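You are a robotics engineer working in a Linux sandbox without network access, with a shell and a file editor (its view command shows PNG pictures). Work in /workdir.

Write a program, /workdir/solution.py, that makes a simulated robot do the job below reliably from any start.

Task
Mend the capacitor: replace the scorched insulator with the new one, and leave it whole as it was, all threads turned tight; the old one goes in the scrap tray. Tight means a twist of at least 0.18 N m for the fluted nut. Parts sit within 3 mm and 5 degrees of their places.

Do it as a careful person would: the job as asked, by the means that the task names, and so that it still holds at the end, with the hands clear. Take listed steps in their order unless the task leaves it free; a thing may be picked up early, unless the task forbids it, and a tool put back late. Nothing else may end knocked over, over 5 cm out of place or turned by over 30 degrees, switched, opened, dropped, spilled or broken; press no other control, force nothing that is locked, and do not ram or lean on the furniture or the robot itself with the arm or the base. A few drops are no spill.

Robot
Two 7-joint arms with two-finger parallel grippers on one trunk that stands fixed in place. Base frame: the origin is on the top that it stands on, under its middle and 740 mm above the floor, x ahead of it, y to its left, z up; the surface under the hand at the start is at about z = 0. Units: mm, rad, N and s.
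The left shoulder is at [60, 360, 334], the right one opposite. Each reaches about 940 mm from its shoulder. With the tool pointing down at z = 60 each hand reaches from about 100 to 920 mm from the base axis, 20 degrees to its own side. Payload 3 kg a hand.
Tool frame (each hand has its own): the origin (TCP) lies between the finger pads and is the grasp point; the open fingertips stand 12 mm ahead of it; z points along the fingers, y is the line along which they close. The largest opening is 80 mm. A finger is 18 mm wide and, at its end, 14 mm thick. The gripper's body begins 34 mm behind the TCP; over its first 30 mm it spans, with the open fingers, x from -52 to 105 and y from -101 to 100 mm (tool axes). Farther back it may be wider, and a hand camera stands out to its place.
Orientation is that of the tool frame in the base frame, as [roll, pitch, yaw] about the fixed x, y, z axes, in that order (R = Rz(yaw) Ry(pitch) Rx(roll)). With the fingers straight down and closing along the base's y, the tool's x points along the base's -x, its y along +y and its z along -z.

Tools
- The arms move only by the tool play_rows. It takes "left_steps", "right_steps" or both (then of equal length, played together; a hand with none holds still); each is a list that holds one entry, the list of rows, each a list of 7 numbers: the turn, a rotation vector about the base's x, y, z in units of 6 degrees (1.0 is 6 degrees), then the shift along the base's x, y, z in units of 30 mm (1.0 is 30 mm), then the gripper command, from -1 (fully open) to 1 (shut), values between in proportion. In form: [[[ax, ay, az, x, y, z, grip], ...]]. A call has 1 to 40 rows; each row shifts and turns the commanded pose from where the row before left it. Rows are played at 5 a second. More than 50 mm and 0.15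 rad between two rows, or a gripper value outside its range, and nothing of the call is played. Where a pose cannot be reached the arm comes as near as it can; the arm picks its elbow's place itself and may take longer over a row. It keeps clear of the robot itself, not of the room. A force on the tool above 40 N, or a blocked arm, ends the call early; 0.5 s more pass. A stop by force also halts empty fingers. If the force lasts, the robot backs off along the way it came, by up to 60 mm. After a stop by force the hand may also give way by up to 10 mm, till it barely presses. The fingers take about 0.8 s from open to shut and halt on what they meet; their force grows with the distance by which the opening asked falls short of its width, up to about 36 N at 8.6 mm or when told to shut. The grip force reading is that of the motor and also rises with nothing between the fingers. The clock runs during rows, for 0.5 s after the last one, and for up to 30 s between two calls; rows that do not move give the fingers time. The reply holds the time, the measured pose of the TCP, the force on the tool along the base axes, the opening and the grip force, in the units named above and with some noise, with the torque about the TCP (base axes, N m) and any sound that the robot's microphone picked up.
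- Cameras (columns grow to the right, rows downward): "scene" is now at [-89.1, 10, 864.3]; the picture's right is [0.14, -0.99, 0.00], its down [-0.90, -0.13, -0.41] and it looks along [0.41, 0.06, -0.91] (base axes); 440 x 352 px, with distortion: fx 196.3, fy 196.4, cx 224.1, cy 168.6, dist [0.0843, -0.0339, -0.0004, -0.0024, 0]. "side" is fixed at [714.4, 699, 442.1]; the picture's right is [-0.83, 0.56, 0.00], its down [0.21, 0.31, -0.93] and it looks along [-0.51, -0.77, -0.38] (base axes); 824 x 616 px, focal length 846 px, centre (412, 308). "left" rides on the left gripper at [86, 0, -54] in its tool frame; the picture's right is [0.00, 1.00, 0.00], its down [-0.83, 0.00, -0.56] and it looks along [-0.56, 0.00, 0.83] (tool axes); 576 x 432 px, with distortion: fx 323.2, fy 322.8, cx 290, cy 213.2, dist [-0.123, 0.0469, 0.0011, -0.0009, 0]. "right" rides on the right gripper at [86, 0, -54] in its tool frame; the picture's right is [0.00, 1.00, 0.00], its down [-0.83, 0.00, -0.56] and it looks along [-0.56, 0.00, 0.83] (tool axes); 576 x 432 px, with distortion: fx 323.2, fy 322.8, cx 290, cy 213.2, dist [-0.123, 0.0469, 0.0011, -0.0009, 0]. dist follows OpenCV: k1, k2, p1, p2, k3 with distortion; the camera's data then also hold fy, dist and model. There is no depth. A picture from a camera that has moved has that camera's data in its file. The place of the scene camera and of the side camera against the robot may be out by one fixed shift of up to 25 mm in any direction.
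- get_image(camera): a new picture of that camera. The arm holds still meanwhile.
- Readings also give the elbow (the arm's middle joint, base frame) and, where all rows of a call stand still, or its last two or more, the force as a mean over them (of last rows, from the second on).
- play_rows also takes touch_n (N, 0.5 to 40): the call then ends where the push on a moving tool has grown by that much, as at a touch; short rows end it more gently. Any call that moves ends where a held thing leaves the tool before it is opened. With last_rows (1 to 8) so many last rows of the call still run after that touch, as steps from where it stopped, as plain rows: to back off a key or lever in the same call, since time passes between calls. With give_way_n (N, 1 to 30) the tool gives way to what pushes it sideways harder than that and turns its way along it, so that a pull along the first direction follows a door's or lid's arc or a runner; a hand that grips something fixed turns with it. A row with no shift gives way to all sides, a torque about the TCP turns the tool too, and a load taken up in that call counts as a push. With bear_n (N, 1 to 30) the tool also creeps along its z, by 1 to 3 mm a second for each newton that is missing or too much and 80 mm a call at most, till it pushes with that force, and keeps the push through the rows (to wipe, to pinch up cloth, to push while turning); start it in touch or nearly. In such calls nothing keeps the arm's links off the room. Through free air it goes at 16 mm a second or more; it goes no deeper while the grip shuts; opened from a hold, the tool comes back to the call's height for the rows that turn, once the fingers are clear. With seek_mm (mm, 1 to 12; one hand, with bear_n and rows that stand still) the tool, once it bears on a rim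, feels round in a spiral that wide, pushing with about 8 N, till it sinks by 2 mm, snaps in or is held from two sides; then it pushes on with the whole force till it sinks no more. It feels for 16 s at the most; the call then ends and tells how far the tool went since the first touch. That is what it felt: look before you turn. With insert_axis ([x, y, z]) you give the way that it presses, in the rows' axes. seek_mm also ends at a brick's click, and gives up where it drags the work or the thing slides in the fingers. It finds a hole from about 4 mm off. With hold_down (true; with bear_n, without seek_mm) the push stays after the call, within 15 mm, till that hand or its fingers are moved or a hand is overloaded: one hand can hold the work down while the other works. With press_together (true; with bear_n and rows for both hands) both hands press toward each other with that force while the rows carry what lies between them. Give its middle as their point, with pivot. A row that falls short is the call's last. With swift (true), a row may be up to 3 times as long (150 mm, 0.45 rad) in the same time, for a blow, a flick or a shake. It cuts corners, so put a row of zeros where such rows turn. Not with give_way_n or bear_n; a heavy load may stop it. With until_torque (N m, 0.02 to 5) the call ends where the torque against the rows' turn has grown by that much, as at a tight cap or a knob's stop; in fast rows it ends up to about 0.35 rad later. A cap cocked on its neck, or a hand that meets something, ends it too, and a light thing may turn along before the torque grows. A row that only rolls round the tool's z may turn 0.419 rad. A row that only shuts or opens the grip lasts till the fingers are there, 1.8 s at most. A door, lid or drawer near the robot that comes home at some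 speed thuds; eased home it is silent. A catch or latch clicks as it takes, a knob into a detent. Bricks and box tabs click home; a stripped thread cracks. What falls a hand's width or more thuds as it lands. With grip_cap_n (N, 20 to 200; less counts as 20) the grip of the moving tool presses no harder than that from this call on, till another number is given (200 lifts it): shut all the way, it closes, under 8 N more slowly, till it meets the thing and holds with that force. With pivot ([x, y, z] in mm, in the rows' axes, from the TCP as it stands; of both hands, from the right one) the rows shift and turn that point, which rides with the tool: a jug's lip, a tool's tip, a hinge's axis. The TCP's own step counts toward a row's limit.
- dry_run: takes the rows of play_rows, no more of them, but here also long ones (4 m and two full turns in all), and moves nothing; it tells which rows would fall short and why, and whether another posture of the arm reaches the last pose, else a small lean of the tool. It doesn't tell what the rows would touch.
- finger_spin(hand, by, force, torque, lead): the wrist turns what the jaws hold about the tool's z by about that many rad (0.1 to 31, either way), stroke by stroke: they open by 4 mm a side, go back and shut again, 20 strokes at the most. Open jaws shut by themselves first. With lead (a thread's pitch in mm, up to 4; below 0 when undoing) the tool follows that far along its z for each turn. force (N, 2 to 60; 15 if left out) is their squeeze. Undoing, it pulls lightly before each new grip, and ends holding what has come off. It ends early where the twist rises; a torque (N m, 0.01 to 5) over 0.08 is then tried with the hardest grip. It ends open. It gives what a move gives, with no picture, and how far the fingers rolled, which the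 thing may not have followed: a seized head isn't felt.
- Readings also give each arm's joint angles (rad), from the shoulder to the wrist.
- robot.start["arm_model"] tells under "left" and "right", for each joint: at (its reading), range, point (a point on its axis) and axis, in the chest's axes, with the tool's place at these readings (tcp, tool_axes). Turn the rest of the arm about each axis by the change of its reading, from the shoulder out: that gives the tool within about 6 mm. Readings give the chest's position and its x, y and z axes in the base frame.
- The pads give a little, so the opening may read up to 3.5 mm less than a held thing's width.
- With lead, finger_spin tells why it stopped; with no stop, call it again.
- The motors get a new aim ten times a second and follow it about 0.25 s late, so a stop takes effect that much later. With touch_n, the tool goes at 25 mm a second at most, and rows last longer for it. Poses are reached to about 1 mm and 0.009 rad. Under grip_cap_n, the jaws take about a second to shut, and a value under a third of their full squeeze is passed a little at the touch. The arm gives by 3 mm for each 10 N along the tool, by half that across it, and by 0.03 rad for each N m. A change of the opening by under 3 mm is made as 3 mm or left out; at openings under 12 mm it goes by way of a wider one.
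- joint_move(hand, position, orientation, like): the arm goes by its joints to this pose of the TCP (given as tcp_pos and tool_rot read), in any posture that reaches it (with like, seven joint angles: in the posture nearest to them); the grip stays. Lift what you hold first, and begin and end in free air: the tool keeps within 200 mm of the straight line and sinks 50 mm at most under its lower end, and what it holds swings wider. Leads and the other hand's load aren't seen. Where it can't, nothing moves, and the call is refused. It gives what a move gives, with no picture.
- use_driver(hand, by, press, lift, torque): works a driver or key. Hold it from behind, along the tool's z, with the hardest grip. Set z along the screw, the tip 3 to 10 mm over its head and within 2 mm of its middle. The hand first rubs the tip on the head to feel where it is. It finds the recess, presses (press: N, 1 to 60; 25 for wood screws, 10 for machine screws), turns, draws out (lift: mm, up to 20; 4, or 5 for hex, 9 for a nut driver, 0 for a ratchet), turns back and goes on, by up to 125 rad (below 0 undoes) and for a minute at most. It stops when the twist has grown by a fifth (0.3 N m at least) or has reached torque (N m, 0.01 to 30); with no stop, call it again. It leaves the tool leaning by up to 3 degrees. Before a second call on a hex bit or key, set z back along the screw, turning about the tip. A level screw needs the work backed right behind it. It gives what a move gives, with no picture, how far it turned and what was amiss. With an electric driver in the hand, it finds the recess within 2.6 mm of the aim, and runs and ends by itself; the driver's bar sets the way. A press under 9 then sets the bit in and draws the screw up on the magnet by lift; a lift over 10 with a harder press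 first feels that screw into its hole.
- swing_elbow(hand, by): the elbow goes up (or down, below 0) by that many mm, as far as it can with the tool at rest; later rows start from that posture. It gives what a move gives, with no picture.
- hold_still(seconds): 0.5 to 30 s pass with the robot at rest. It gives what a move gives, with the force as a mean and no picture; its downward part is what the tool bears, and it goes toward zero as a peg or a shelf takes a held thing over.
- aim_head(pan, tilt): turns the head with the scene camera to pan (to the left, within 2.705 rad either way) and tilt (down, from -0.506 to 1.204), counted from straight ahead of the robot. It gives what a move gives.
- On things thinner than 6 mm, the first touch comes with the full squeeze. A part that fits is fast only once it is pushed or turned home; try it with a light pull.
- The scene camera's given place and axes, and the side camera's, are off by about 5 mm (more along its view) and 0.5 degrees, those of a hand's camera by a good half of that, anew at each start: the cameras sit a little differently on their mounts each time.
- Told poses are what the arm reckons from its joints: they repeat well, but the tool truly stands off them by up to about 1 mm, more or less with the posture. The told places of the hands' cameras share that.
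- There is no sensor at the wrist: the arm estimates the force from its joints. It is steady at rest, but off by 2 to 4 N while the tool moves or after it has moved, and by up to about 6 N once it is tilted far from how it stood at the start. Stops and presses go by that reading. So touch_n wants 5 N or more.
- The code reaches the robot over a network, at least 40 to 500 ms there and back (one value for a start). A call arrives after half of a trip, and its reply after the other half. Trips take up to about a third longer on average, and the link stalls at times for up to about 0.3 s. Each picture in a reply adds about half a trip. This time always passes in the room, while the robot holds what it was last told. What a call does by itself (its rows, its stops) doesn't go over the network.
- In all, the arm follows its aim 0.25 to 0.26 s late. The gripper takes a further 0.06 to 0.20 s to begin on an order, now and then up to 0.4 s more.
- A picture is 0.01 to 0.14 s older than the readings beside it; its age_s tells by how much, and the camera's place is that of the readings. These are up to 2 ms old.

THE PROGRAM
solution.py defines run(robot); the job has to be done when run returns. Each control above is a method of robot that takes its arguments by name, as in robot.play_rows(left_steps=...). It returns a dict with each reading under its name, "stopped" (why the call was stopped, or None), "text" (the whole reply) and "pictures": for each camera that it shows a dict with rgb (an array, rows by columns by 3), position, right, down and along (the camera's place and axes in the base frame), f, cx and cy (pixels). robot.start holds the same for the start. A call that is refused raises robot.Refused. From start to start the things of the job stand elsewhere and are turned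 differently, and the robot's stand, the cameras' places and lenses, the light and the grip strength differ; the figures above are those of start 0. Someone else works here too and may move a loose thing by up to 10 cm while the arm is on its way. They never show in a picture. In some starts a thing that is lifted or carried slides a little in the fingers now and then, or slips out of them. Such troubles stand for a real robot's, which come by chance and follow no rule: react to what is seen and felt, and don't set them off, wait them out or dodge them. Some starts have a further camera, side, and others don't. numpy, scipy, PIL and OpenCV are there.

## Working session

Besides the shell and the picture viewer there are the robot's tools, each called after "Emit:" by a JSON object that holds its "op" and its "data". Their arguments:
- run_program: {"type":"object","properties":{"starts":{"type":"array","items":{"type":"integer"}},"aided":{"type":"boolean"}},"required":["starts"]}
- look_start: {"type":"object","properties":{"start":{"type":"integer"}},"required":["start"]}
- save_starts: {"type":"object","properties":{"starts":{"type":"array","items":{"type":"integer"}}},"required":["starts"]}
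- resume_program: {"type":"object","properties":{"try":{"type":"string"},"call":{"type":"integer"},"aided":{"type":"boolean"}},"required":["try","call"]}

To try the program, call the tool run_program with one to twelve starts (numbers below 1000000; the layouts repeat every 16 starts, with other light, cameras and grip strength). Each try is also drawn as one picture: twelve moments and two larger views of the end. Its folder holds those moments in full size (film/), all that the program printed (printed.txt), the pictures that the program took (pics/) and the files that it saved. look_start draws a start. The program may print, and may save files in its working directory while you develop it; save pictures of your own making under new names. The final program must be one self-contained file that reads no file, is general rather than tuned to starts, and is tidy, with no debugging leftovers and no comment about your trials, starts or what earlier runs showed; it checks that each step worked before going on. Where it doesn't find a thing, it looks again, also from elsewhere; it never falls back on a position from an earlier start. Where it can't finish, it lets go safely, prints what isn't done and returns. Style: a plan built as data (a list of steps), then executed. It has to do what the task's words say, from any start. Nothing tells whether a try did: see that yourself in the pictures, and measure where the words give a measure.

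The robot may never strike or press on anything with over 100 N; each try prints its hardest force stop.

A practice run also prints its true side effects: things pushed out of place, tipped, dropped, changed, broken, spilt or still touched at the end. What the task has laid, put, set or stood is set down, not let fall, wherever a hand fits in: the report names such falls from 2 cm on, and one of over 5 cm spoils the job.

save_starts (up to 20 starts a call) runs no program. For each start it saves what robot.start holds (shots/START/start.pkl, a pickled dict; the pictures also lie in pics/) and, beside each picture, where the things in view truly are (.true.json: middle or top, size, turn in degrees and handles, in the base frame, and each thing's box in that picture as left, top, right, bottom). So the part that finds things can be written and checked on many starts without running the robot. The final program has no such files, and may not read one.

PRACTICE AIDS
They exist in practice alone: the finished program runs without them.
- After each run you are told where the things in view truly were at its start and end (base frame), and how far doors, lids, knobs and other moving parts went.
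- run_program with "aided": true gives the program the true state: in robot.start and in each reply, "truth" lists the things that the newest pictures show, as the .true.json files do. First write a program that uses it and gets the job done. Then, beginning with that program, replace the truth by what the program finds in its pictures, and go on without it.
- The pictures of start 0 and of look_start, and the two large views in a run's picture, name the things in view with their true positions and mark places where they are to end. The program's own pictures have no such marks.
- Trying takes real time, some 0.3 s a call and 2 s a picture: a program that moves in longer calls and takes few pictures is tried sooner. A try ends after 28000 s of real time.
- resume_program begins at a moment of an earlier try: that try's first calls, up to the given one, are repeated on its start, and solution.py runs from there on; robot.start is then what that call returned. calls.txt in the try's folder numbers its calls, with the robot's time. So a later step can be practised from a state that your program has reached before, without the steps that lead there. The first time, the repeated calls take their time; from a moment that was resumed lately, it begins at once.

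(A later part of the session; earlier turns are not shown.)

Emit:
{"op": "run_program", "data": {"starts": [0,1,2], "aided": true}}

```text
start 0: the program ran to its end; ended at 87 s after 58 calls; force stops 0; side effects: none; picture: runs/009_start0/film.png
truly, at the start (base frame, mm): capacitor chassis middle [302.0, 158.0, 46.0], turned -61.0 degrees; stand-off middle [278.0, 202.0, 28.0], turned -61.0 degrees; stand-off middle [326.0, 114.0, 28.0], turned -61.0 degrees; lower plate middle [302.0, 158.0, 45.0], turned -61.0 degrees; new insulator middle [202.0, -71.0, 25.0], turned -80.0 degrees; terminal plate middle [302.0, 158.0, 72.0], turned -61.0 degrees; clamp bridge middle [302.0, 158.0, 64.0], turned -61.0 degrees; fluted nut middle [278.0, 202.0, 76.0], turned -61.0 degrees; fluted nut middle [326.0, 114.0, 76.0], turned -61.0 degrees; scorched insulator middle [302.0, 158.0, 50.0], turned -61.0 degrees; scrap top [357.0, -118.0, 4.0], turned -91.0 degrees; leaflet middle [570.0, 94.0, 133.0], turned -85.0 degrees; plate rest middle [240.0, 400.0, 11.0], turned -90.0 degrees; scrap tray middle [357.0, -118.0, 18.0], turned -91.0 degrees
truly, at the end (base frame, mm): capacitor chassis middle [302.0, 158.0, 46.0], turned -61.0 degrees; stand-off middle [278.0, 202.0, 28.0], turned -61.0 degrees; stand-off middle [326.0, 114.0, 28.0], turned -61.0 degrees; lower plate middle [302.0, 158.0, 45.0], turned -61.0 degrees; new insulator middle [202.0, -71.0, 25.0], turned -80.0 degrees; terminal plate middle [302.0, 158.0, 72.0], turned -61.0 degrees; clamp bridge middle [302.0, 158.0, 64.0], turned -61.0 degrees; fluted nut middle [278.0, 202.0, 76.0], turned -61.0 degrees; fluted nut middle [326.0, 114.0, 76.0], turned -83.0 degrees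; scorched insulator middle [302.0, 158.0, 50.0], turned -61.0 degrees; scrap top [357.0, -118.0, 4.0], turned -91.0 degrees; leaflet middle [570.0, 94.0, 133.0], turned -85.0 degrees; insulator rest middle [202.0, -71.0, 11.0], turned -80.0 degrees; scrap tray middle [357.0, -118.0, 18.0], turned -91.0 degrees; plate rest middle [240.0, 400.0, 11.0], turned -90.0 degrees
0.2, -0.8, 1.1] w 24.0 [] [(76.0, -66.0)] [-61.0]
do t48 z 83.1 yaw -107.9 e -1 Tz 0.33 F [-0.3, -1.7, 2.4] w 24.0 [] [(76.0, -66.0)] [-61.0]
do t50 z 83.1 yaw -109.9 e 3 Tz 0.29 F [1.4, -0.3, 0.9] w 24.0 [] [(76.0, -66.0)] [-61.0]
do t51 z 83.1 yaw -111.9 e 8 Tz 0.3 F [1.3, 2.6, 0.8] w 24.0 [] [(76.0, -67.0)] [-61.0]
do t53 z 83.1 yaw -114.6 e 1 Tz 0.36 F [0.1, -1.6, 0.6] w 24.0 [] [(76.0, -69.0)] [-61.0]
do t54 z 83.1 yaw -116.6 e 6 Tz 0.4 F [-0.3, -0.8, 0.5] w 24.0 [] [(76.0, -71.0)] [-61.0]
do t56 z 83.1 yaw -119.0 e 4 Tz 0.51 F [-0.3, -0.5, 0.8] w 24.0 [] [(76.0, -73.0)] [-61.0]
do t57 z 83.1 yaw -120.9 e 11 Tz 0.46 F [-0.4, 2.3, 1.9] w 24.0 [] [(76.0, -74.0)] [-61.0]
do t59 z 83.1 yaw -123.3 e 9 Tz 0.51 F [0.2, -0.8, 1.4] w 24.0 [] [(76.0, -76.0)] [-61.0]
do t60 z 83.1 yaw -125.4 e 12 Tz 0.25 F [0.2, -0.6, 2.7] w 24.0 [] [(76.0, -78.0)] [-61.0]
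do t62 z 83.1 yaw -127.7 e 12 Tz 0.37 F [-0.5, -0.6, 2.6] w 24.0 [] [(76.0, -79.0)] [-61.0]
do t63 z 83.1 yaw -130.2 e 9 Tz 0.53 F [-0.5, 2.5, 1.8] w 24.4 [] [(76.0, -81.0)] [-61.0]
do t65 z 83.1 yaw -132.5 e 8 Tz 0.48 F [-0.4, -1.0, 1.6] w 24.4 [] [(76.0, -81.0)] [-61.0]
do t66 z 83.1 yaw -134.7 e 10 Tz 0.41 F [-0.2, -0.2, 2.0] w 24.4 [] [(76.0, -82.0)] [-61.0]
do t68 z 83.1 yaw -137.2 e 6 Tz 0.33 F [0.4, -0.2, 1.6] w 24.8 [] [(76.0, -82.0)] [-61.0]
do t69 z 83.1 yaw -139.5 e 6 Tz 0.36 F [-0.1, -0.8, 2.0] w 24.8 [] [(76.0, -82.0)] [-61.0]
do t71 z 83.1 yaw -141.8 e 6 Tz 0.39 F [0.3, -1.2, 2.2] w 24.8 [] [(76.0, -82.0)] [-61.0]
do t72 z 83.1 yaw -144.2 e 4 Tz 0.37 F [-0.4, -0.8, 1.8] w 24.8 [] [(76.0, -82.0)] [-61.0]
do t74 z 83.1 yaw -146.5 e 4 Tz 0.21 F [-0.2, -1.6, 1.5] w 24.8 [] [(76.0, -82.0)] [-61.0]
do t75 z 83.1 yaw -148.8 e 4 Tz 0.33 F [-0.4, -1.4, 1.1] w 24.4 [] [(76.0, -82.0)] [-61.0]
do t77 z 83.1 yaw -151.1 e 4 Tz 0.5 F [0.0, -1.4, 1.2] w 24.4 [] [(76.0, -82.0)] [-61.0]
do t78 z 83.1 yaw -153.7 e -1 Tz 0.3 F [0.7, -1.6, 1.1] w 24.0 [] [(76.0, -82.0)] [-61.0]
do t80 z 83.1 yaw -155.6 e 5 Tz 0.2 F [0.6, -1.3, 0.9] w 24.0 [] [(76.0, -82.0)] [-61.0]
do t81 z 83.1 yaw -157.8 e 7 Tz 0.46 F [-0.3, -1.4, 0.1] w 24.0 [] [(76.0, -82.0)] [-61.0]
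do t83 z 83.1 yaw -159.9 e 10 Tz 0.45 F [0.4, -0.8, 0.7] w 24.0 [] [(76.0, -83.0)] [-61.0]
do t84 z 83.1 yaw -161.9 e 15 Tz 0.32 F [-0.1, -1.9, 0.7] w 24.0 [] [(76.0, -83.0)] [-61.0]
open t86 z 83.1 yaw -162.6 e 3 Tz 0.06 F [-0.1, -1.5, 1.2] w 38.4 [] [(76.0, -83.0)] [-61.0]
end t87 z 120.1 yaw -162.6 e 3 Tz 0.24 F [0.6, -0.7, -0.2] w 38.4 [] [(76.0, -83.0)] [-61.0]

start 1: the program ran to its end; ended at 108 s after 15 calls; force stops 0; side effects: none; picture: runs/009_start1/film.png
truly, at the start (base frame, mm): capacitor chassis middle [161.0, 142.0, 46.0], turned -156.0 degrees; stand-off middle [207.0, 162.0, 28.0], turned -156.0 degrees; stand-off middle [116.0, 121.0, 28.0], turned -156.0 degrees; new insulator middle [238.0, -97.0, 25.0], turned -111.0 degrees; terminal plate middle [161.0, 142.0, 72.0], turned -156.0 degrees; clamp bridge middle [161.0, 142.0, 64.0], turned -156.0 degrees; fluted nut middle [207.0, 162.0, 76.0], turned -156.0 degrees; fluted nut middle [116.0, 121.0, 76.0], turned -156.0 degrees; scorched insulator middle [161.0, 142.0, 50.0], turned -156.0 degrees; scrap top [400.0, -182.0, 4.0], turned -93.0 degrees; leaflet middle [584.0, 117.0, 133.0], turned -92.0 degrees; spares carton middle [650.0, 600.0, 85.0], turned -93.0 degrees; scrap tray middle [400.0, -182.0, 18.0], turned -93.0 degrees; plate rest middle [240.0, 350.0, 11.0], turned -90.0 degrees; insulator rest middle [238.0, -97.0, 11.0], turned -111.0 degrees
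truly, at the end (base frame, mm): capacitor chassis middle [161.0, 141.0, 46.0], turned -155.0 degrees; stand-off middle [207.0, 162.0, 28.0], turned -155.0 degrees; stand-off middle [116.0, 121.0, 28.0], turned -155.0 degrees; new insulator middle [238.0, -97.0, 25.0], turned -111.0 degrees; terminal plate middle [161.0, 141.0, 72.0], turned -155.0 degrees; clamp bridge middle [161.0, 141.0, 64.0], turned -155.0 degrees; fluted nut middle [207.0, 162.0, 76.0], turned -155.0 degrees; fluted nut middle [116.0, 121.0, 76.0], turned -171.0 degrees; scorched insulator middle [161.0, 141.0, 50.0], turned -155.0 degrees; scrap top [400.0, -182.0, 4.0], turned -93.0 degrees; insulator rest middle [238.0, -97.0, 11.0], turned -111.0 degrees; plate rest middle [240.0, 350.0, 11.0], turned -90.0 degrees; scrap tray middle [400.0, -182.0, 18.0], turned -93.0 degrees
shut t10 z 82.8 yaw -94.2 e -2 Tz -0.08 F [3.4, -0.3, -0.3] w 24.6 [] [(76.0, -156.0)] [-156.0]
undo t12 z 83.0 yaw -36.6 e 2 Tz 0.0 F [3.5, 0.7, 0.6] w 24.6 [] [(76.0, -98.0)] [-156.0]
spin 0.3 t35 z 83.1 yaw -64.7 e -487 Tz 0.04 F [1.8, -0.3, 0.0] w 39.3 ['fingers rolled: 1.431', 'strokes: 3', 'stopped: the twist at the wrist rose to the torque asked for'] [(76.0, -168.0)] [-156.0]
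spin 0.3 t47 z 83.1 yaw -66.8 e -524 Tz -0.18 F [0.2, 0.6, 1.2] w 38.2 ['fingers rolled: 0.017', 'strokes: 2', 'stopped: the twist at the wrist rose to the torque asked for'] [(76.0, -170.0)] [-156.0]
spin 0.5 t57 z 82.8 yaw 178.7 e -2522 Tz -0.13 F [0.7, 1.2, 0.3] w 38.4 ['fingers rolled: 2.007', 'strokes: 2'] [(76.0, -171.0)] [-156.0]
spin 0.8 t81 z 82.9 yaw -174.7 e -2407 Tz -0.03 F [0.3, 0.0, 0.7] w 38.9 ['fingers rolled: 2.007', 'strokes: 3'] [(76.0, -171.0)] [-156.0]
spin 1.5 t106 z 82.8 yaw -168.3 e -2296 Tz -0.09 F [0.6, 0.4, -0.1] w 38.9 ['fingers rolled: 2.007', 'strokes: 3'] [(76.0, -171.0)] [-155.0]
open t107 z 82.8 yaw -168.3 e -2296 Tz -0.09 F [0.5, 0.3, -0.2] w 38.9 [] [(76.0, -171.0)] [-155.0]
end t108 z 120.8 yaw -168.3 e -2296 Tz -0.12 F [1.3, 1.2, -1.2] w 38.9 [] [(76.0, -171.0)] [-155.0]

start 2: the program ran to its end; ended at 66 s after 29 calls; force stops 2, the hardest at 47 N; side effects: capacitor leaflet is still touched; picture: runs/009_start2/film.png
truly, at the start (base frame, mm): capacitor chassis middle [275.0, 159.0, 46.0], turned -32.0 degrees; stand-off middle [232.0, 185.0, 28.0], turned -32.0 degrees; stand-off middle [317.0, 133.0, 28.0], turned -32.0 degrees; lower plate middle [275.0, 159.0, 45.0], turned -32.0 degrees; new insulator middle [133.0, -87.0, 25.0], turned -75.0 degrees; terminal plate middle [275.0, 159.0, 72.0], turned -32.0 degrees; clamp bridge middle [275.0, 159.0, 64.0], turned -32.0 degrees; fluted nut middle [232.0, 185.0, 76.0], turned -32.0 degrees; fluted nut middle [317.0, 133.0, 76.0], turned -32.0 degrees; scorched insulator middle [275.0, 159.0, 50.0], turned -32.0 degrees; scrap top [314.0, -101.0, 4.0], turned -113.0 degrees; leaflet middle [585.0, 149.0, 133.0], turned -103.0 degrees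; plate rest middle [240.0, 400.0, 11.0], turned -90.0 degrees; spares carton middle [650.0, 650.0, 85.0], turned -93.0 degrees
truly, at the end (base frame, mm): capacitor chassis middle [272.0, 159.0, 46.0], turned -31.0 degrees; stand-off middle [230.0, 185.0, 28.0], turned -31.0 degrees; stand-off middle [315.0, 134.0, 28.0], turned -31.0 degrees; lower plate middle [272.0, 159.0, 45.0], turned -31.0 degrees; new insulator middle [133.0, -87.0, 25.0], turned -75.0 degrees; terminal plate middle [272.0, 159.0, 72.0], turned -31.0 degrees; clamp bridge middle [272.0, 159.0, 64.0], turned -31.0 degrees; fluted nut middle [230.0, 185.0, 76.0], turned -31.0 degrees; fluted nut middle [315.0, 134.0, 76.0], turned -31.0 degrees; scorched insulator middle [272.0, 159.0, 50.0], turned -31.0 degrees; scrap top [240.0, -79.0, 4.0], turned -76.0 degrees; leaflet middle [491.0, 193.0, 153.0], turned -121.0 degrees; scrap tray middle [240.0, -79.0, 18.0], turned -76.0 degrees
31.0]
do 0.35 0.10 t36 z 228.1 yaw 144.6 e 0 Tz -0.07 F [-0.4, -0.7, 1.9] w 0.0 [] [(76.0, -31.0)] [-31.0]
do t40 z 228.5 yaw 81.4 e -1 Tz -0.06 F [-0.1, 0.5, 0.0] w 0.0 [] [(76.0, -31.0)] [-31.0]
hold t41 z 228.5 yaw 81.5 e 0 Tz -0.05 F [-0.3, 0.2, -0.1] w 0.0 [] [(76.0, -31.0)] [-31.0]
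undo t42 z 229.1 yaw 167.6 e 0 Tz -0.07 F [-1.6, 0.8, 0.8] w 0.0 [] [(76.0, -31.0)] [-31.0]
do 0.45 0.05 t47 z 229.7 yaw 116.1 e 3 Tz 0.06 F [1.7, -3.5, 2.6] w 0.0 [] [(76.0, -31.0)] [-31.0]
do t52 z 228.5 yaw 60.7 e 137 Tz -0.12 F [1.0, -1.4, 0.5] w 0.0 ['right hand out of reach, approached as far as the arm can: row 21 (row 21: joint 7 at its end (1 is at the shoulder); short by 0.0 mm and 0.052 rad)'] [(76.0, -31.0)] [-31.0]
hold t53 z 228.5 yaw 60.6 e 135 Tz -0.12 F [0.7, -1.7, 0.5] w 0.0 [] [(76.0, -31.0)] [-31.0]
undo t55 z 228.2 yaw 146.9 e 139 Tz -0.01 F [-0.5, 1.3, 0.7] w 0.0 [] [(76.0, -31.0)] [-31.0]
do 0.45 0.20 t57 z 228.2 yaw 60.6 e 833 Tz -0.03 F [0.2, 0.8, -0.2] w 0.0 ['right hand out of reach, approached as far as the arm can: row 8 (row 8: joint 7 at its end (1 is at the shoulder); short by 0.0 mm and 0.105 rad)'] [(76.0, -31.0)] [-31.0]
do t58 z 228.1 yaw 60.8 e 1933 Tz -0.01 F [0.3, 0.7, 0.0] w 0.0 ['right hand out of reach, approached as far as the arm can: row 1 (row 1: joint 7 at its end (1 is at the shoulder); short by 0.0 mm and 0.192 rad)'] [(76.0, -31.0)] [-31.0]
hold t59 z 228.1 yaw 60.8 e 1933 Tz -0.02 F [0.1, 0.9, -0.1] w 0.0 [] [(76.0, -31.0)] [-31.0]
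undo t60 z 228.3 yaw 147.0 e 1937 Tz -0.05 F [0.9, 0.6, 0.4] w 0.0 [] [(76.0, -31.0)] [-31.0]
do 0.45 0.41 t62 z 228.5 yaw 60.6 e 2628 Tz -0.15 F [0.3, 0.2, 0.6] w 0.0 ['right hand out of reach, approached as far as the arm can: row 5 (row 5: joint 7 at its end (1 is at the shoulder); short by 0.0 mm and 0.332 rad)'] [(76.0, -31.0)] [-31.0]
do t63 z 227.9 yaw 60.7 e -2540 Tz 0.02 F [0.6, 0.7, 1.2] w 0.0 ['right hand out of reach, approached as far as the arm can: row 1 (row 1: joint 7 at its end (1 is at the shoulder); short by 0.0 mm and 0.367 rad)'] [(76.0, -31.0)] [-31.0]
hold t64 z 228.0 yaw 60.7 e -2540 Tz 0.03 F [0.5, 0.6, 1.3] w 0.0 [] [(76.0, -31.0)] [-31.0]
open t65 z 227.9 yaw 60.7 e -2540 Tz 0.04 F [0.6, 0.7, 1.3] w 38.0 [] [(76.0, -31.0)] [-31.0]
end t66 z 218.9 yaw 60.9 e -2536 Tz -0.1 F [0.9, -0.2, 0.8] w 38.0 ['right hand out of reach, approached as far as the arm can: row 1 (row 1: joint 7 at its end (1 is at the shoulder); short by 12.0 mm and 0.0 rad)'] [(76.0, -31.0)] [-31.0]
```

```bash
cd /workdir; for d in runs/009* runs/010* runs/011*; do echo $d; cat $d/printed.txt | sed 's/; the commanded pose is now the measured one//' | cut -c1-330; done
```

```text
runs/009_start0
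shut t11 z 83.0 yaw -93.8 e 4 Tz 0.15 F [-2.1, -0.1, 3.1] w 24.8 [] [(76.0, -61.0)] [-61.0]
undo t13 z 83.0 yaw -91.8 e 0 Tz 0.3 F [0.3, 0.5, 2.2] w 24.8 [] [(76.0, -59.0)] [-61.0]
undo t14 z 83.0 yaw -89.7 e -3 Tz 0.08 F [-0.4, 0.2, 3.1] w 24.8 [] [(76.0, -57.0)] [-61.0]
undo t16 z 83.0 yaw -87.2 e 0 Tz 0.09 F [0.1, 0.5, 1.5] w 24.8 [] [(76.0, -55.0)] [-61.0]
undo t17 z 83.0 yaw -84.9 e 0 Tz 0.03 F [1.3, 0.6, 2.5] w 24.8 [] [(76.0, -53.0)] [-61.0]
undo t19 z 83.1 yaw -82.6 e 0 Tz 0.21 F [1.1, -0.5, 2.5] w 24.8 [] [(76.0, -50.0)] [-61.0]
undo t20 z 83.1 yaw -80.6 e -5 Tz 0.27 F [1.7, 0.3, 1.7] w 24.8 [] [(76.0, -48.0)] [-61.0]
undo t22 z 83.1 yaw -78.1 e -1 Tz 0.19 F [1.2, 0.9, 1.9] w 24.8 [] [(76.0, -46.0)] [-61.0]
undo t23 z 83.1 yaw -75.9 e -3 Tz 0.18 F [-0.5, -1.9, 4.1] w 24.8 [] [(76.0, -44.0)] [-61.0]
undo t25 z 83.1 yaw -73.6 e -3 Tz 0.23 F [-0.5, -2.0, 3.1] w 24.8 [] [(76.0, -41.0)] [-61.0]
undo t26 z 83.1 yaw -71.4 e -4 Tz 0.23 F [0.2, -0.6, 1.0] w 24.8 [] [(76.0, -39.0)] [-61.0]
undo t28 z 83.2 yaw -48.3 e -1 Tz 0.12 F [-0.2, -0.8, 1.0] w 24.8 [] [(76.0, -16.0)] [-61.0]
do t29 z 83.2 yaw -53.7 e 4 Tz 0.27 F [-0.1, -0.4, 1.9] w 24.8 [] [(76.0, -21.0)] [-61.0]
do t31 z 83.2 yaw -59.6 e 1 Tz 0.24 F [0.6, -0.4, 1.4] w 24.8 [] [(76.0, -27.0)] [-61.0]
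do t32 z 83.2 yaw -65.4 e 0 Tz 0.22 F [-0.3, -1.3, 1.8] w 24.8 [] [(76.0, -33.0)] [-61.0]
do t34 z 83.1 yaw -71.2 e 0 Tz 0.12 F [0.7, -0.2, 0.2] w 24.8 [] [(76.0, -39.0)] [-61.0]
do t35 z 83.1 yaw -76.7 e 2 Tz 0.04 F [0.8, 0.5, 1.0] w 24.8 [] [(76.0, -44.0)] [-61.0]
do t36 z 83.1 yaw -82.5 e 1 Tz 0.17 F [-0.3, -1.4, 2.8] w 24.8 [] [(76.0, -50.0)] [-61.0]
do t38 z 83.1 yaw -88.2 e 2 Tz 0.41 F [0.8, -0.8, 1.2] w 24.8 [] [(76.0, -55.0)] [-61.0]
do t40 z 83.1 yaw -93.9 e 2 Tz 0.09 F [2.0, 0.2, -0.3] w 24.8 [] [(76.0, -61.0)] [-61.0]
do t41 z 83.1 yaw -96.2 e 2 Tz 0.19 F [-0.2, -0.8, -0.9] w 24.8 [] [(76.0, -63.0)] [-61.0]
do t42 z 83.1 yaw -98.3 e 5 Tz 0.25 F [-0.5, -0.6, -0.6] w 24.8 [] [(76.0, -65.0)] [-61.0]
do t44 z 83.1 yaw -100.8 e 2 Tz 0.24 F [-0.3, -1.7, 0.0] w 24.8 [] [(76.0, -66.0)] [-61.0]
do t45 z 83.1 yaw -103.2 e 0 Tz 0.28 F [0.4, -0.4, 0.1] w 24.4 [] [(76.0, -66.0)] [-61.0]
do t47 z 83.1 yaw -105.6 e -1 Tz 0.15 F [-0.2, -0.8, 1.1] w 24.0 [] [(76.0, -66.0)] [-61.0]
do t48 z 83.1 yaw -107.9 e -1 Tz 0.33 F [-0.3, -1.7, 2.4] w 24.0 [] [(76.0, -66.0)] [-61.0]
do t50 z 83.1 yaw -109.9 e 3 Tz 0.29 F [1.4, -0.3, 0.9] w 24.0 [] [(76.0, -66.0)] [-61.0]
do t51 z 83.1 yaw -111.9 e 8 Tz 0.3 F [1.3, 2.6, 0.8] w 24.0 [] [(76.0, -67.0)] [-61.0]
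do t53 z 83.1 yaw -114.6 e 1 Tz 0.36 F [0.1, -1.6, 0.6] w 24.0 [] [(76.0, -69.0)] [-61.0]
do t54 z 83.1 yaw -116.6 e 6 Tz 0.4 F [-0.3, -0.8, 0.5] w 24.0 [] [(76.0, -71.0)] [-61.0]
do t56 z 83.1 yaw -119.0 e 4 Tz 0.51 F [-0.3, -0.5, 0.8] w 24.0 [] [(76.0, -73.0)] [-61.0]
do t57 z 83.1 yaw -120.9 e 11 Tz 0.46 F [-0.4, 2.3, 1.9] w 24.0 [] [(76.0, -74.0)] [-61.0]
do t59 z 83.1 yaw -123.3 e 9 Tz 0.51 F [0.2, -0.8, 1.4] w 24.0 [] [(76.0, -76.0)] [-61.0]
do t60 z 83.1 yaw -125.4 e 12 Tz 0.25 F [0.2, -0.6, 2.7] w 24.0 [] [(76.0, -78.0)] [-61.0]
do t62 z 83.1 yaw -127.7 e 12 Tz 0.37 F [-0.5, -0.6, 2.6] w 24.0 [] [(76.0, -79.0)] [-61.0]
do t63 z 83.1 yaw -130.2 e 9 Tz 0.53 F [-0.5, 2.5, 1.8] w 24.4 [] [(76.0, -81.0)] [-61.0]
do t65 z 83.1 yaw -132.5 e 8 Tz 0.48 F [-0.4, -1.0, 1.6] w 24.4 [] [(76.0, -81.0)] [-61.0]
do t66 z 83.1 yaw -134.7 e 10 Tz 0.41 F [-0.2, -0.2, 2.0] w 24.4 [] [(76.0, -82.0)] [-61.0]
do t68 z 83.1 yaw -137.2 e 6 Tz 0.33 F [0.4, -0.2, 1.6] w 24.8 [] [(76.0, -82.0)] [-61.0]
do t69 z 83.1 yaw -139.5 e 6 Tz 0.36 F [-0.1, -0.8, 2.0] w 24.8 [] [(76.0, -82.0)] [-61.0]
do t71 z 83.1 yaw -141.8 e 6 Tz 0.39 F [0.3, -1.2, 2.2] w 24.8 [] [(76.0, -82.0)] [-61.0]
do t72 z 83.1 yaw -144.2 e 4 Tz 0.37 F [-0.4, -0.8, 1.8] w 24.8 [] [(76.0, -82.0)] [-61.0]
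do t74 z 83.1 yaw -146.5 e 4 Tz 0.21 F [-0.2, -1.6, 1.5] w 24.8 [] [(76.0, -82.0)] [-61.0]
do t75 z 83.1 yaw -148.8 e 4 Tz 0.33 F [-0.4, -1.4, 1.1] w 24.4 [] [(76.0, -82.0)] [-61.0]
do t77 z 83.1 yaw -151.1 e 4 Tz 0.5 F [0.0, -1.4, 1.2] w 24.4 [] [(76.0, -82.0)] [-61.0]
do t78 z 83.1 yaw -153.7 e -1 Tz 0.3 F [0.7, -1.6, 1.1] w 24.0 [] [(76.0, -82.0)] [-61.0]
do t80 z 83.1 yaw -155.6 e 5 Tz 0.2 F [0.6, -1.3, 0.9] w 24.0 [] [(76.0, -82.0)] [-61.0]
do t81 z 83.1 yaw -157.8 e 7 Tz 0.46 F [-0.3, -1.4, 0.1] w 24.0 [] [(76.0, -82.0)] [-61.0]
do t83 z 83.1 yaw -159.9 e 10 Tz 0.45 F [0.4, -0.8, 0.7] w 24.0 [] [(76.0, -83.0)] [-61.0]
do t84 z 83.1 yaw -161.9 e 15 Tz 0.32 F [-0.1, -1.9, 0.7] w 24.0 [] [(76.0, -83.0)] [-61.0]
open t86 z 83.1 yaw -162.6 e 3 Tz 0.06 F [-0.1, -1.5, 1.2] w 38.4 [] [(76.0, -83.0)] [-61.0]
end t87 z 120.1 yaw -162.6 e 3 Tz 0.24 F [0.6, -0.7, -0.2] w 38.4 [] [(76.0, -83.0)] [-61.0]
runs/009_start1
shut t10 z 82.8 yaw -94.2 e -2 Tz -0.08 F [3.4, -0.3, -0.3] w 24.6 [] [(76.0, -156.0)] [-156.0]
undo t12 z 83.0 yaw -36.6 e 2 Tz 0.0 F [3.5, 0.7, 0.6] w 24.6 [] [(76.0, -98.0)] [-156.0]
spin 0.3 t35 z 83.1 yaw -64.7 e -487 Tz 0.04 F [1.8, -0.3, 0.0] w 39.3 ['fingers rolled: 1.431', 'strokes: 3', 'stopped: the twist at the wrist rose to the torque asked for'] [(76.0, -168.0)] [-156.0]
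spin 0.3 t47 z 83.1 yaw -66.8 e -524 Tz -0.18 F [0.2, 0.6, 1.2] w 38.2 ['fingers rolled: 0.017', 'strokes: 2', 'stopped: the twist at the wrist rose to the torque asked for'] [(76.0, -170.0)] [-156.0]
spin 0.5 t57 z 82.8 yaw 178.7 e -2522 Tz -0.13 F [0.7, 1.2, 0.3] w 38.4 ['fingers rolled: 2.007', 'strokes: 2'] [(76.0, -171.0)] [-156.0]
spin 0.8 t81 z 82.9 yaw -174.7 e -2407 Tz -0.03 F [0.3, 0.0, 0.7] w 38.9 ['fingers rolled: 2.007', 'strokes: 3'] [(76.0, -171.0)] [-156.0]
spin 1.5 t106 z 82.8 yaw -168.3 e -2296 Tz -0.09 F [0.6, 0.4, -0.1] w 38.9 ['fingers rolled: 2.007', 'strokes: 3'] [(76.0, -171.0)] [-155.0]
open t107 z 82.8 yaw -168.3 e -2296 Tz -0.09 F [0.5, 0.3, -0.2] w 38.9 [] [(76.0, -171.0)] [-155.0]
end t108 z 120.8 yaw -168.3 e -2296 Tz -0.12 F [1.3, 1.2, -1.2] w 38.9 [] [(76.0, -171.0)] [-155.0]
runs/009_start2
shut t9 z 228.8 yaw -146.7 e 0 Tz -0.02 F [-0.2, 1.3, 0.1] w 0.0 [] [(76.0, -31.0)] [-31.0]
undo t10 z 233.0 yaw -60.3 e 6 Tz -0.29 F [-1.1, 6.2, 9.4] w 0.0 [] [(76.0, -31.0)] [-31.0]
do 0.35 0.03 t20 z 230.1 yaw -112.3 e 0 Tz 0.24 F [-0.7, 0.1, 8.0] w 0.0 [] [(76.0, -31.0)] [-31.0]
do t28 z 228.4 yaw -175.2 e 0 Tz -0.1 F [-0.1, 0.4, -0.2] w 0.0 [] [(76.0, -31.0)] [-31.0]
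hold t30 z 228.4 yaw -175.1 e 2 Tz -0.1 F [-0.1, 0.3, -0.3] w 0.0 [] [(76.0, -31.0)] [-31.0]
undo t31 z 231.6 yaw -89.2 e 2 Tz -0.1 F [-0.8, 3.7, 7.1] w 0.0 [] [(76.0, -31.0)] [-31.0]
do 0.35 0.10 t36 z 228.1 yaw 144.6 e 0 Tz -0.07 F [-0.4, -0.7, 1.9] w 0.0 [] [(76.0, -31.0)] [-31.0]
do t40 z 228.5 yaw 81.4 e -1 Tz -0.06 F [-0.1, 0.5, 0.0] w 0.0 [] [(76.0, -31.0)] [-31.0]
hold t41 z 228.5 yaw 81.5 e 0 Tz -0.05 F [-0.3, 0.2, -0.1] w 0.0 [] [(76.0, -31.0)] [-31.0]
undo t42 z 229.1 yaw 167.6 e 0 Tz -0.07 F [-1.6, 0.8, 0.8] w 0.0 [] [(76.0, -31.0)] [-31.0]
do 0.45 0.05 t47 z 229.7 yaw 116.1 e 3 Tz 0.06 F [1.7, -3.5, 2.6] w 0.0 [] [(76.0, -31.0)] [-31.0]
do t52 z 228.5 yaw 60.7 e 137 Tz -0.12 F [1.0, -1.4, 0.5] w 0.0 ['right hand out of reach, approached as far as the arm can: row 21 (row 21: joint 7 at its end (1 is at the shoulder); short by 0.0 mm and 0.052 rad)'] [(76.0, -31.0)] [-31.0]
hold t53 z 228.5 yaw 60.6 e 135 Tz -0.12 F [0.7, -1.7, 0.5] w 0.0 [] [(76.0, -31.0)] [-31.0]
undo t55 z 228.2 yaw 146.9 e 139 Tz -0.01 F [-0.5, 1.3, 0.7] w 0.0 [] [(76.0, -31.0)] [-31.0]
do 0.45 0.20 t57 z 228.2 yaw 60.6 e 833 Tz -0.03 F [0.2, 0.8, -0.2] w 0.0 ['right hand out of reach, approached as far as the arm can: row 8 (row 8: joint 7 at its end (1 is at the shoulder); short by 0.0 mm and 0.105 rad)'] [(76.0, -31.0)] [-31.0]
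do t58 z 228.1 yaw 60.8 e 1933 Tz -0.01 F [0.3, 0.7, 0.0] w 0.0 ['right hand out of reach, approached as far as the arm can: row 1 (row 1: joint 7 at its end (1 is at the shoulder); short by 0.0 mm and 0.192 rad)'] [(76.0, -31.0)] [-31.0]
hold t59 z 228.1 yaw 60.8 e 1933 Tz -0.02 F [0.1, 0.9, -0.1] w 0.0 [] [(76.0, -31.0)] [-31.0]
undo t60 z 228.3 yaw 147.0 e 1937 Tz -0.05 F [0.9, 0.6, 0.4] w 0.0 [] [(76.0, -31.0)] [-31.0]
do 0.45 0.41 t62 z 228.5 yaw 60.6 e 2628 Tz -0.15 F [0.3, 0.2, 0.6] w 0.0 ['right hand out of reach, approached as far as the arm can: row 5 (row 5: joint 7 at its end (1 is at the shoulder); short by 0.0 mm and 0.332 rad)'] [(76.0, -31.0)] [-31.0]
do t63 z 227.9 yaw 60.7 e -2540 Tz 0.02 F [0.6, 0.7, 1.2] w 0.0 ['right hand out of reach, approached as far as the arm can: row 1 (row 1: joint 7 at its end (1 is at the shoulder); short by 0.0 mm and 0.367 rad)'] [(76.0, -31.0)] [-31.0]
hold t64 z 228.0 yaw 60.7 e -2540 Tz 0.03 F [0.5, 0.6, 1.3] w 0.0 [] [(76.0, -31.0)] [-31.0]
open t65 z 227.9 yaw 60.7 e -2540 Tz 0.04 F [0.6, 0.7, 1.3] w 38.0 [] [(76.0, -31.0)] [-31.0]
end t66 z 218.9 yaw 60.9 e -2536 Tz -0.1 F [0.9, -0.2, 0.8] w 38.0 ['right hand out of reach, approached as far as the arm can: row 1 (row 1: joint 7 at its end (1 is at the shoulder); short by 12.0 mm and 0.0 rad)'] [(76.0, -31.0)] [-31.0]
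runs/010*
runs/011*cat: 'runs/010*/printed.txt': No such file or directory
cat: 'runs/011*/printed.txt': No such file or directory
```

```bash
cd /workdir; ls; ls dev runs; cat dev/lib1.py; cat dev/kin.py; cat dev/mont.py
```

```text
dev
pics
runs
shots
solution.py
start0
dev:
kin.py
lib0.py
lib1.py
mont.py

runs:
002_start0
003_start0
004_start0
005_start0
006_start0
007_start0
008_start0
009_start0
009_start1
009_start2
import numpy as np, pickle, math
from scipy.spatial.transform import Rotation as Rot
def down(yaw, tilt=0.0):
    return Rot.from_euler('xyz',[np.pi,0,yaw+np.pi])*Rot.from_euler('y',tilt)
def extra(r):
    return [l for l in r['text'].split('\n') if not l.startswith(('left_','right_','chest','head','clock','right j','left j'))]
class Arm:
    n=0
    def __init__(s,robot,h):
        s.r=robot; s.h=h; s.last=robot.start; s.g=1-2*s.last[h+'_width']/80
        if s.last[h+'_finger_force']>10: s.g=1
        s.sync()
    def meas(s):
        return np.array(s.last[s.h+'_tcp_pos'],float), Rot.from_euler('xyz',s.last[s.h+'_tool_rot'])
    def sync(s): s.p,s.R=s.meas()
    def show(s,tag):
        r=s.last;h=s.h; p,R=s.meas()
        print('%-8s t%.0f'%(tag,r['clock']),r[h+'_tcp_pos'],'e',np.round(p-s.p,1),np.round((R*s.R.inv()).as_rotvec()*1e3).astype(int),'F',r[h+'_ft_force'],'T',r[h+'_torque'],'w',r[h+'_width'],r[h+'_finger_force'],'q7',r[h+'_joint angles'][6],extra(r))
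    def play(s,rows,**k):
        for i in range(0,len(rows),40):
            part=rows[i:i+40]
            rr=[[*map(float,np.degrees(w)/6),*map(float,np.array(d)/30),float(g)] for w,d,g in part]
            s.last=s.r.play_rows(**{s.h+'_steps':[rr]},**k)
            for w,d,g in part: s.p=s.p+d; s.R=Rot.from_rotvec(w)*s.R; s.g=g
            if s.last['stopped']: s.sync(); break
        return s.last
    def move(s,p,R=None,step=40,rstep=0.14,width=None,pad=0,**k):
        if R is None: R=s.R
        g=s.g if width is None else 1-2*width/80
        d=np.array(p,float)-s.p; w=(R*s.R.inv()).as_rotvec()
        n=max(1,int(np.ceil(max(np.linalg.norm(d)/step,np.linalg.norm(w)/rstep))))
        return s.play([(w/n,d/n,g)]*n+[(np.zeros(3),np.zeros(3),g)]*pad,**k)
    def roll(s,a,dz=0,rstep=0.41,pad=0,**k):
        n=max(1,int(np.ceil(abs(a)/rstep))); ax=-s.R.as_matrix()[:,2]
        return s.play([(ax*a/n,np.array([0,0,dz/n]),s.g)]*n+[(np.zeros(3),np.zeros(3),s.g)]*pad,**k)
    def grip(s,w,n=1,**k):
        return s.play([(np.zeros(3),np.zeros(3),1-2*w/80)]*n,**k)
    def pic(s,tag='',c=None):
        c=c or s.h
        r=s.r.get_image(camera=c)
        p=r['pictures'][c]; Arm.n+=1
        pickle.dump(dict(pic=p,hand=s.h,last={k:v for k,v in s.last.items() if k!='pictures'},truth=r.get('truth')),open(f'p{Arm.n:03d}_{c}_{tag}.pkl','wb'))
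        s.truth=r.get('truth')
        return p
    def tr(s,name): return [(t['centre'],t['yaw'],t['tilt']) for t in s.truth if t['name']==name]
def truth(robot,name):
    return [t for t in robot.start['truth'] if t['name']==name]
import numpy as np, pickle
from scipy.spatial.transform import Rotation as Rot
def rotm(v): 
    import cv2
    return cv2.Rodrigues(np.asarray(v,float))[0]
def rotv(R): return Rot.from_matrix(R).as_rotvec()
def down(yaw,tilt=0.0):
    return rotm([0,0,yaw])@np.diag([-1.,1,-1])@rotm([0,tilt,0])
class Kin:
    def __init__(s,m,chest):
        s.q0=np.array(m['at']); s.lim=np.array(m['range']); s.pt=np.array(m['point'])+chest
        s.ax=np.array(m['axis']); s.ax/=np.linalg.norm(s.ax,axis=1)[:,None]
        s.tcp=np.array(m['tcp'])+chest; s.R0=np.array(m['tool_axes']).T
    def fk(s,q):
        R=np.eye(3); t=np.zeros(3); P=[];A=[]
        for i in range(7):
            P.append(R@s.pt[i]+t); A.append(R@s.ax[i])
            E=rotm(s.ax[i]*(q[i]-s.q0[i])); t=t+R@(s.pt[i]-E@s.pt[i]); R=R@E
        p=R@s.tcp+t; P=np.array(P);A=np.array(A)
        return p,R@s.R0,np.vstack([np.cross(A,p-P).T/1000,A.T]),P
    def track(s,q,p1,R1,n=30,W=None):
        q=np.array(q,float); p0,R0,_,_=s.fk(q); w=rotv(R1@R0.T)
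        for k in range(1,n+1):
            for it in range(2):
                p,R,J,_=s.fk(q)
                e=np.r_[(p0+(p1-p0)*k/n-p)/1000,rotv(rotm(w*k/n)@R0@R.T)]
                q=q+np.linalg.pinv(J)@e
        return q
    def ik(s,p1,R1,q,free):
        q=np.array(q,float)
        for it in range(60):
            p,R,J,_=s.fk(q); e=np.r_[(p1-p)/1000,rotv(R1@R.T)]
            if np.abs(e).max()<1e-4: return q
            J=J[:,free]; d=J.T@np.linalg.solve(J@J.T+1e-5*np.eye(6),e); q[free]+=d*min(1,0.4/np.abs(d).max())
        return None
import sys,pickle,numpy as np
from PIL import Image,ImageDraw
def load(f):
    if f.endswith('.pkl'):
        d=pickle.load(open(f,'rb')); return Image.fromarray((d['pic'] if 'pic' in d else d)['rgb'])
    return Image.open(f).convert('RGB')
out=sys.argv[1]; cols=int(sys.argv[2]); sc=float(sys.argv[3]); fs=sys.argv[4:]
ims=[load(f) for f in fs]
W=int(max(i.width for i in ims)*sc);H=int(max(i.height for i in ims)*sc)
M=Image.new('RGB',(W*cols,H*((len(ims)+cols-1)//cols)))
for k,(i,f) in enumerate(zip(ims,fs)):
    i=i.resize((int(i.width*sc),int(i.height*sc)),Image.LANCZOS)
    ImageDraw.Draw(i).text((3,3),f[-40:],fill=(255,255,0))
    M.paste(i,((k%cols)*W,(k//cols)*H))
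M.save(out)
```

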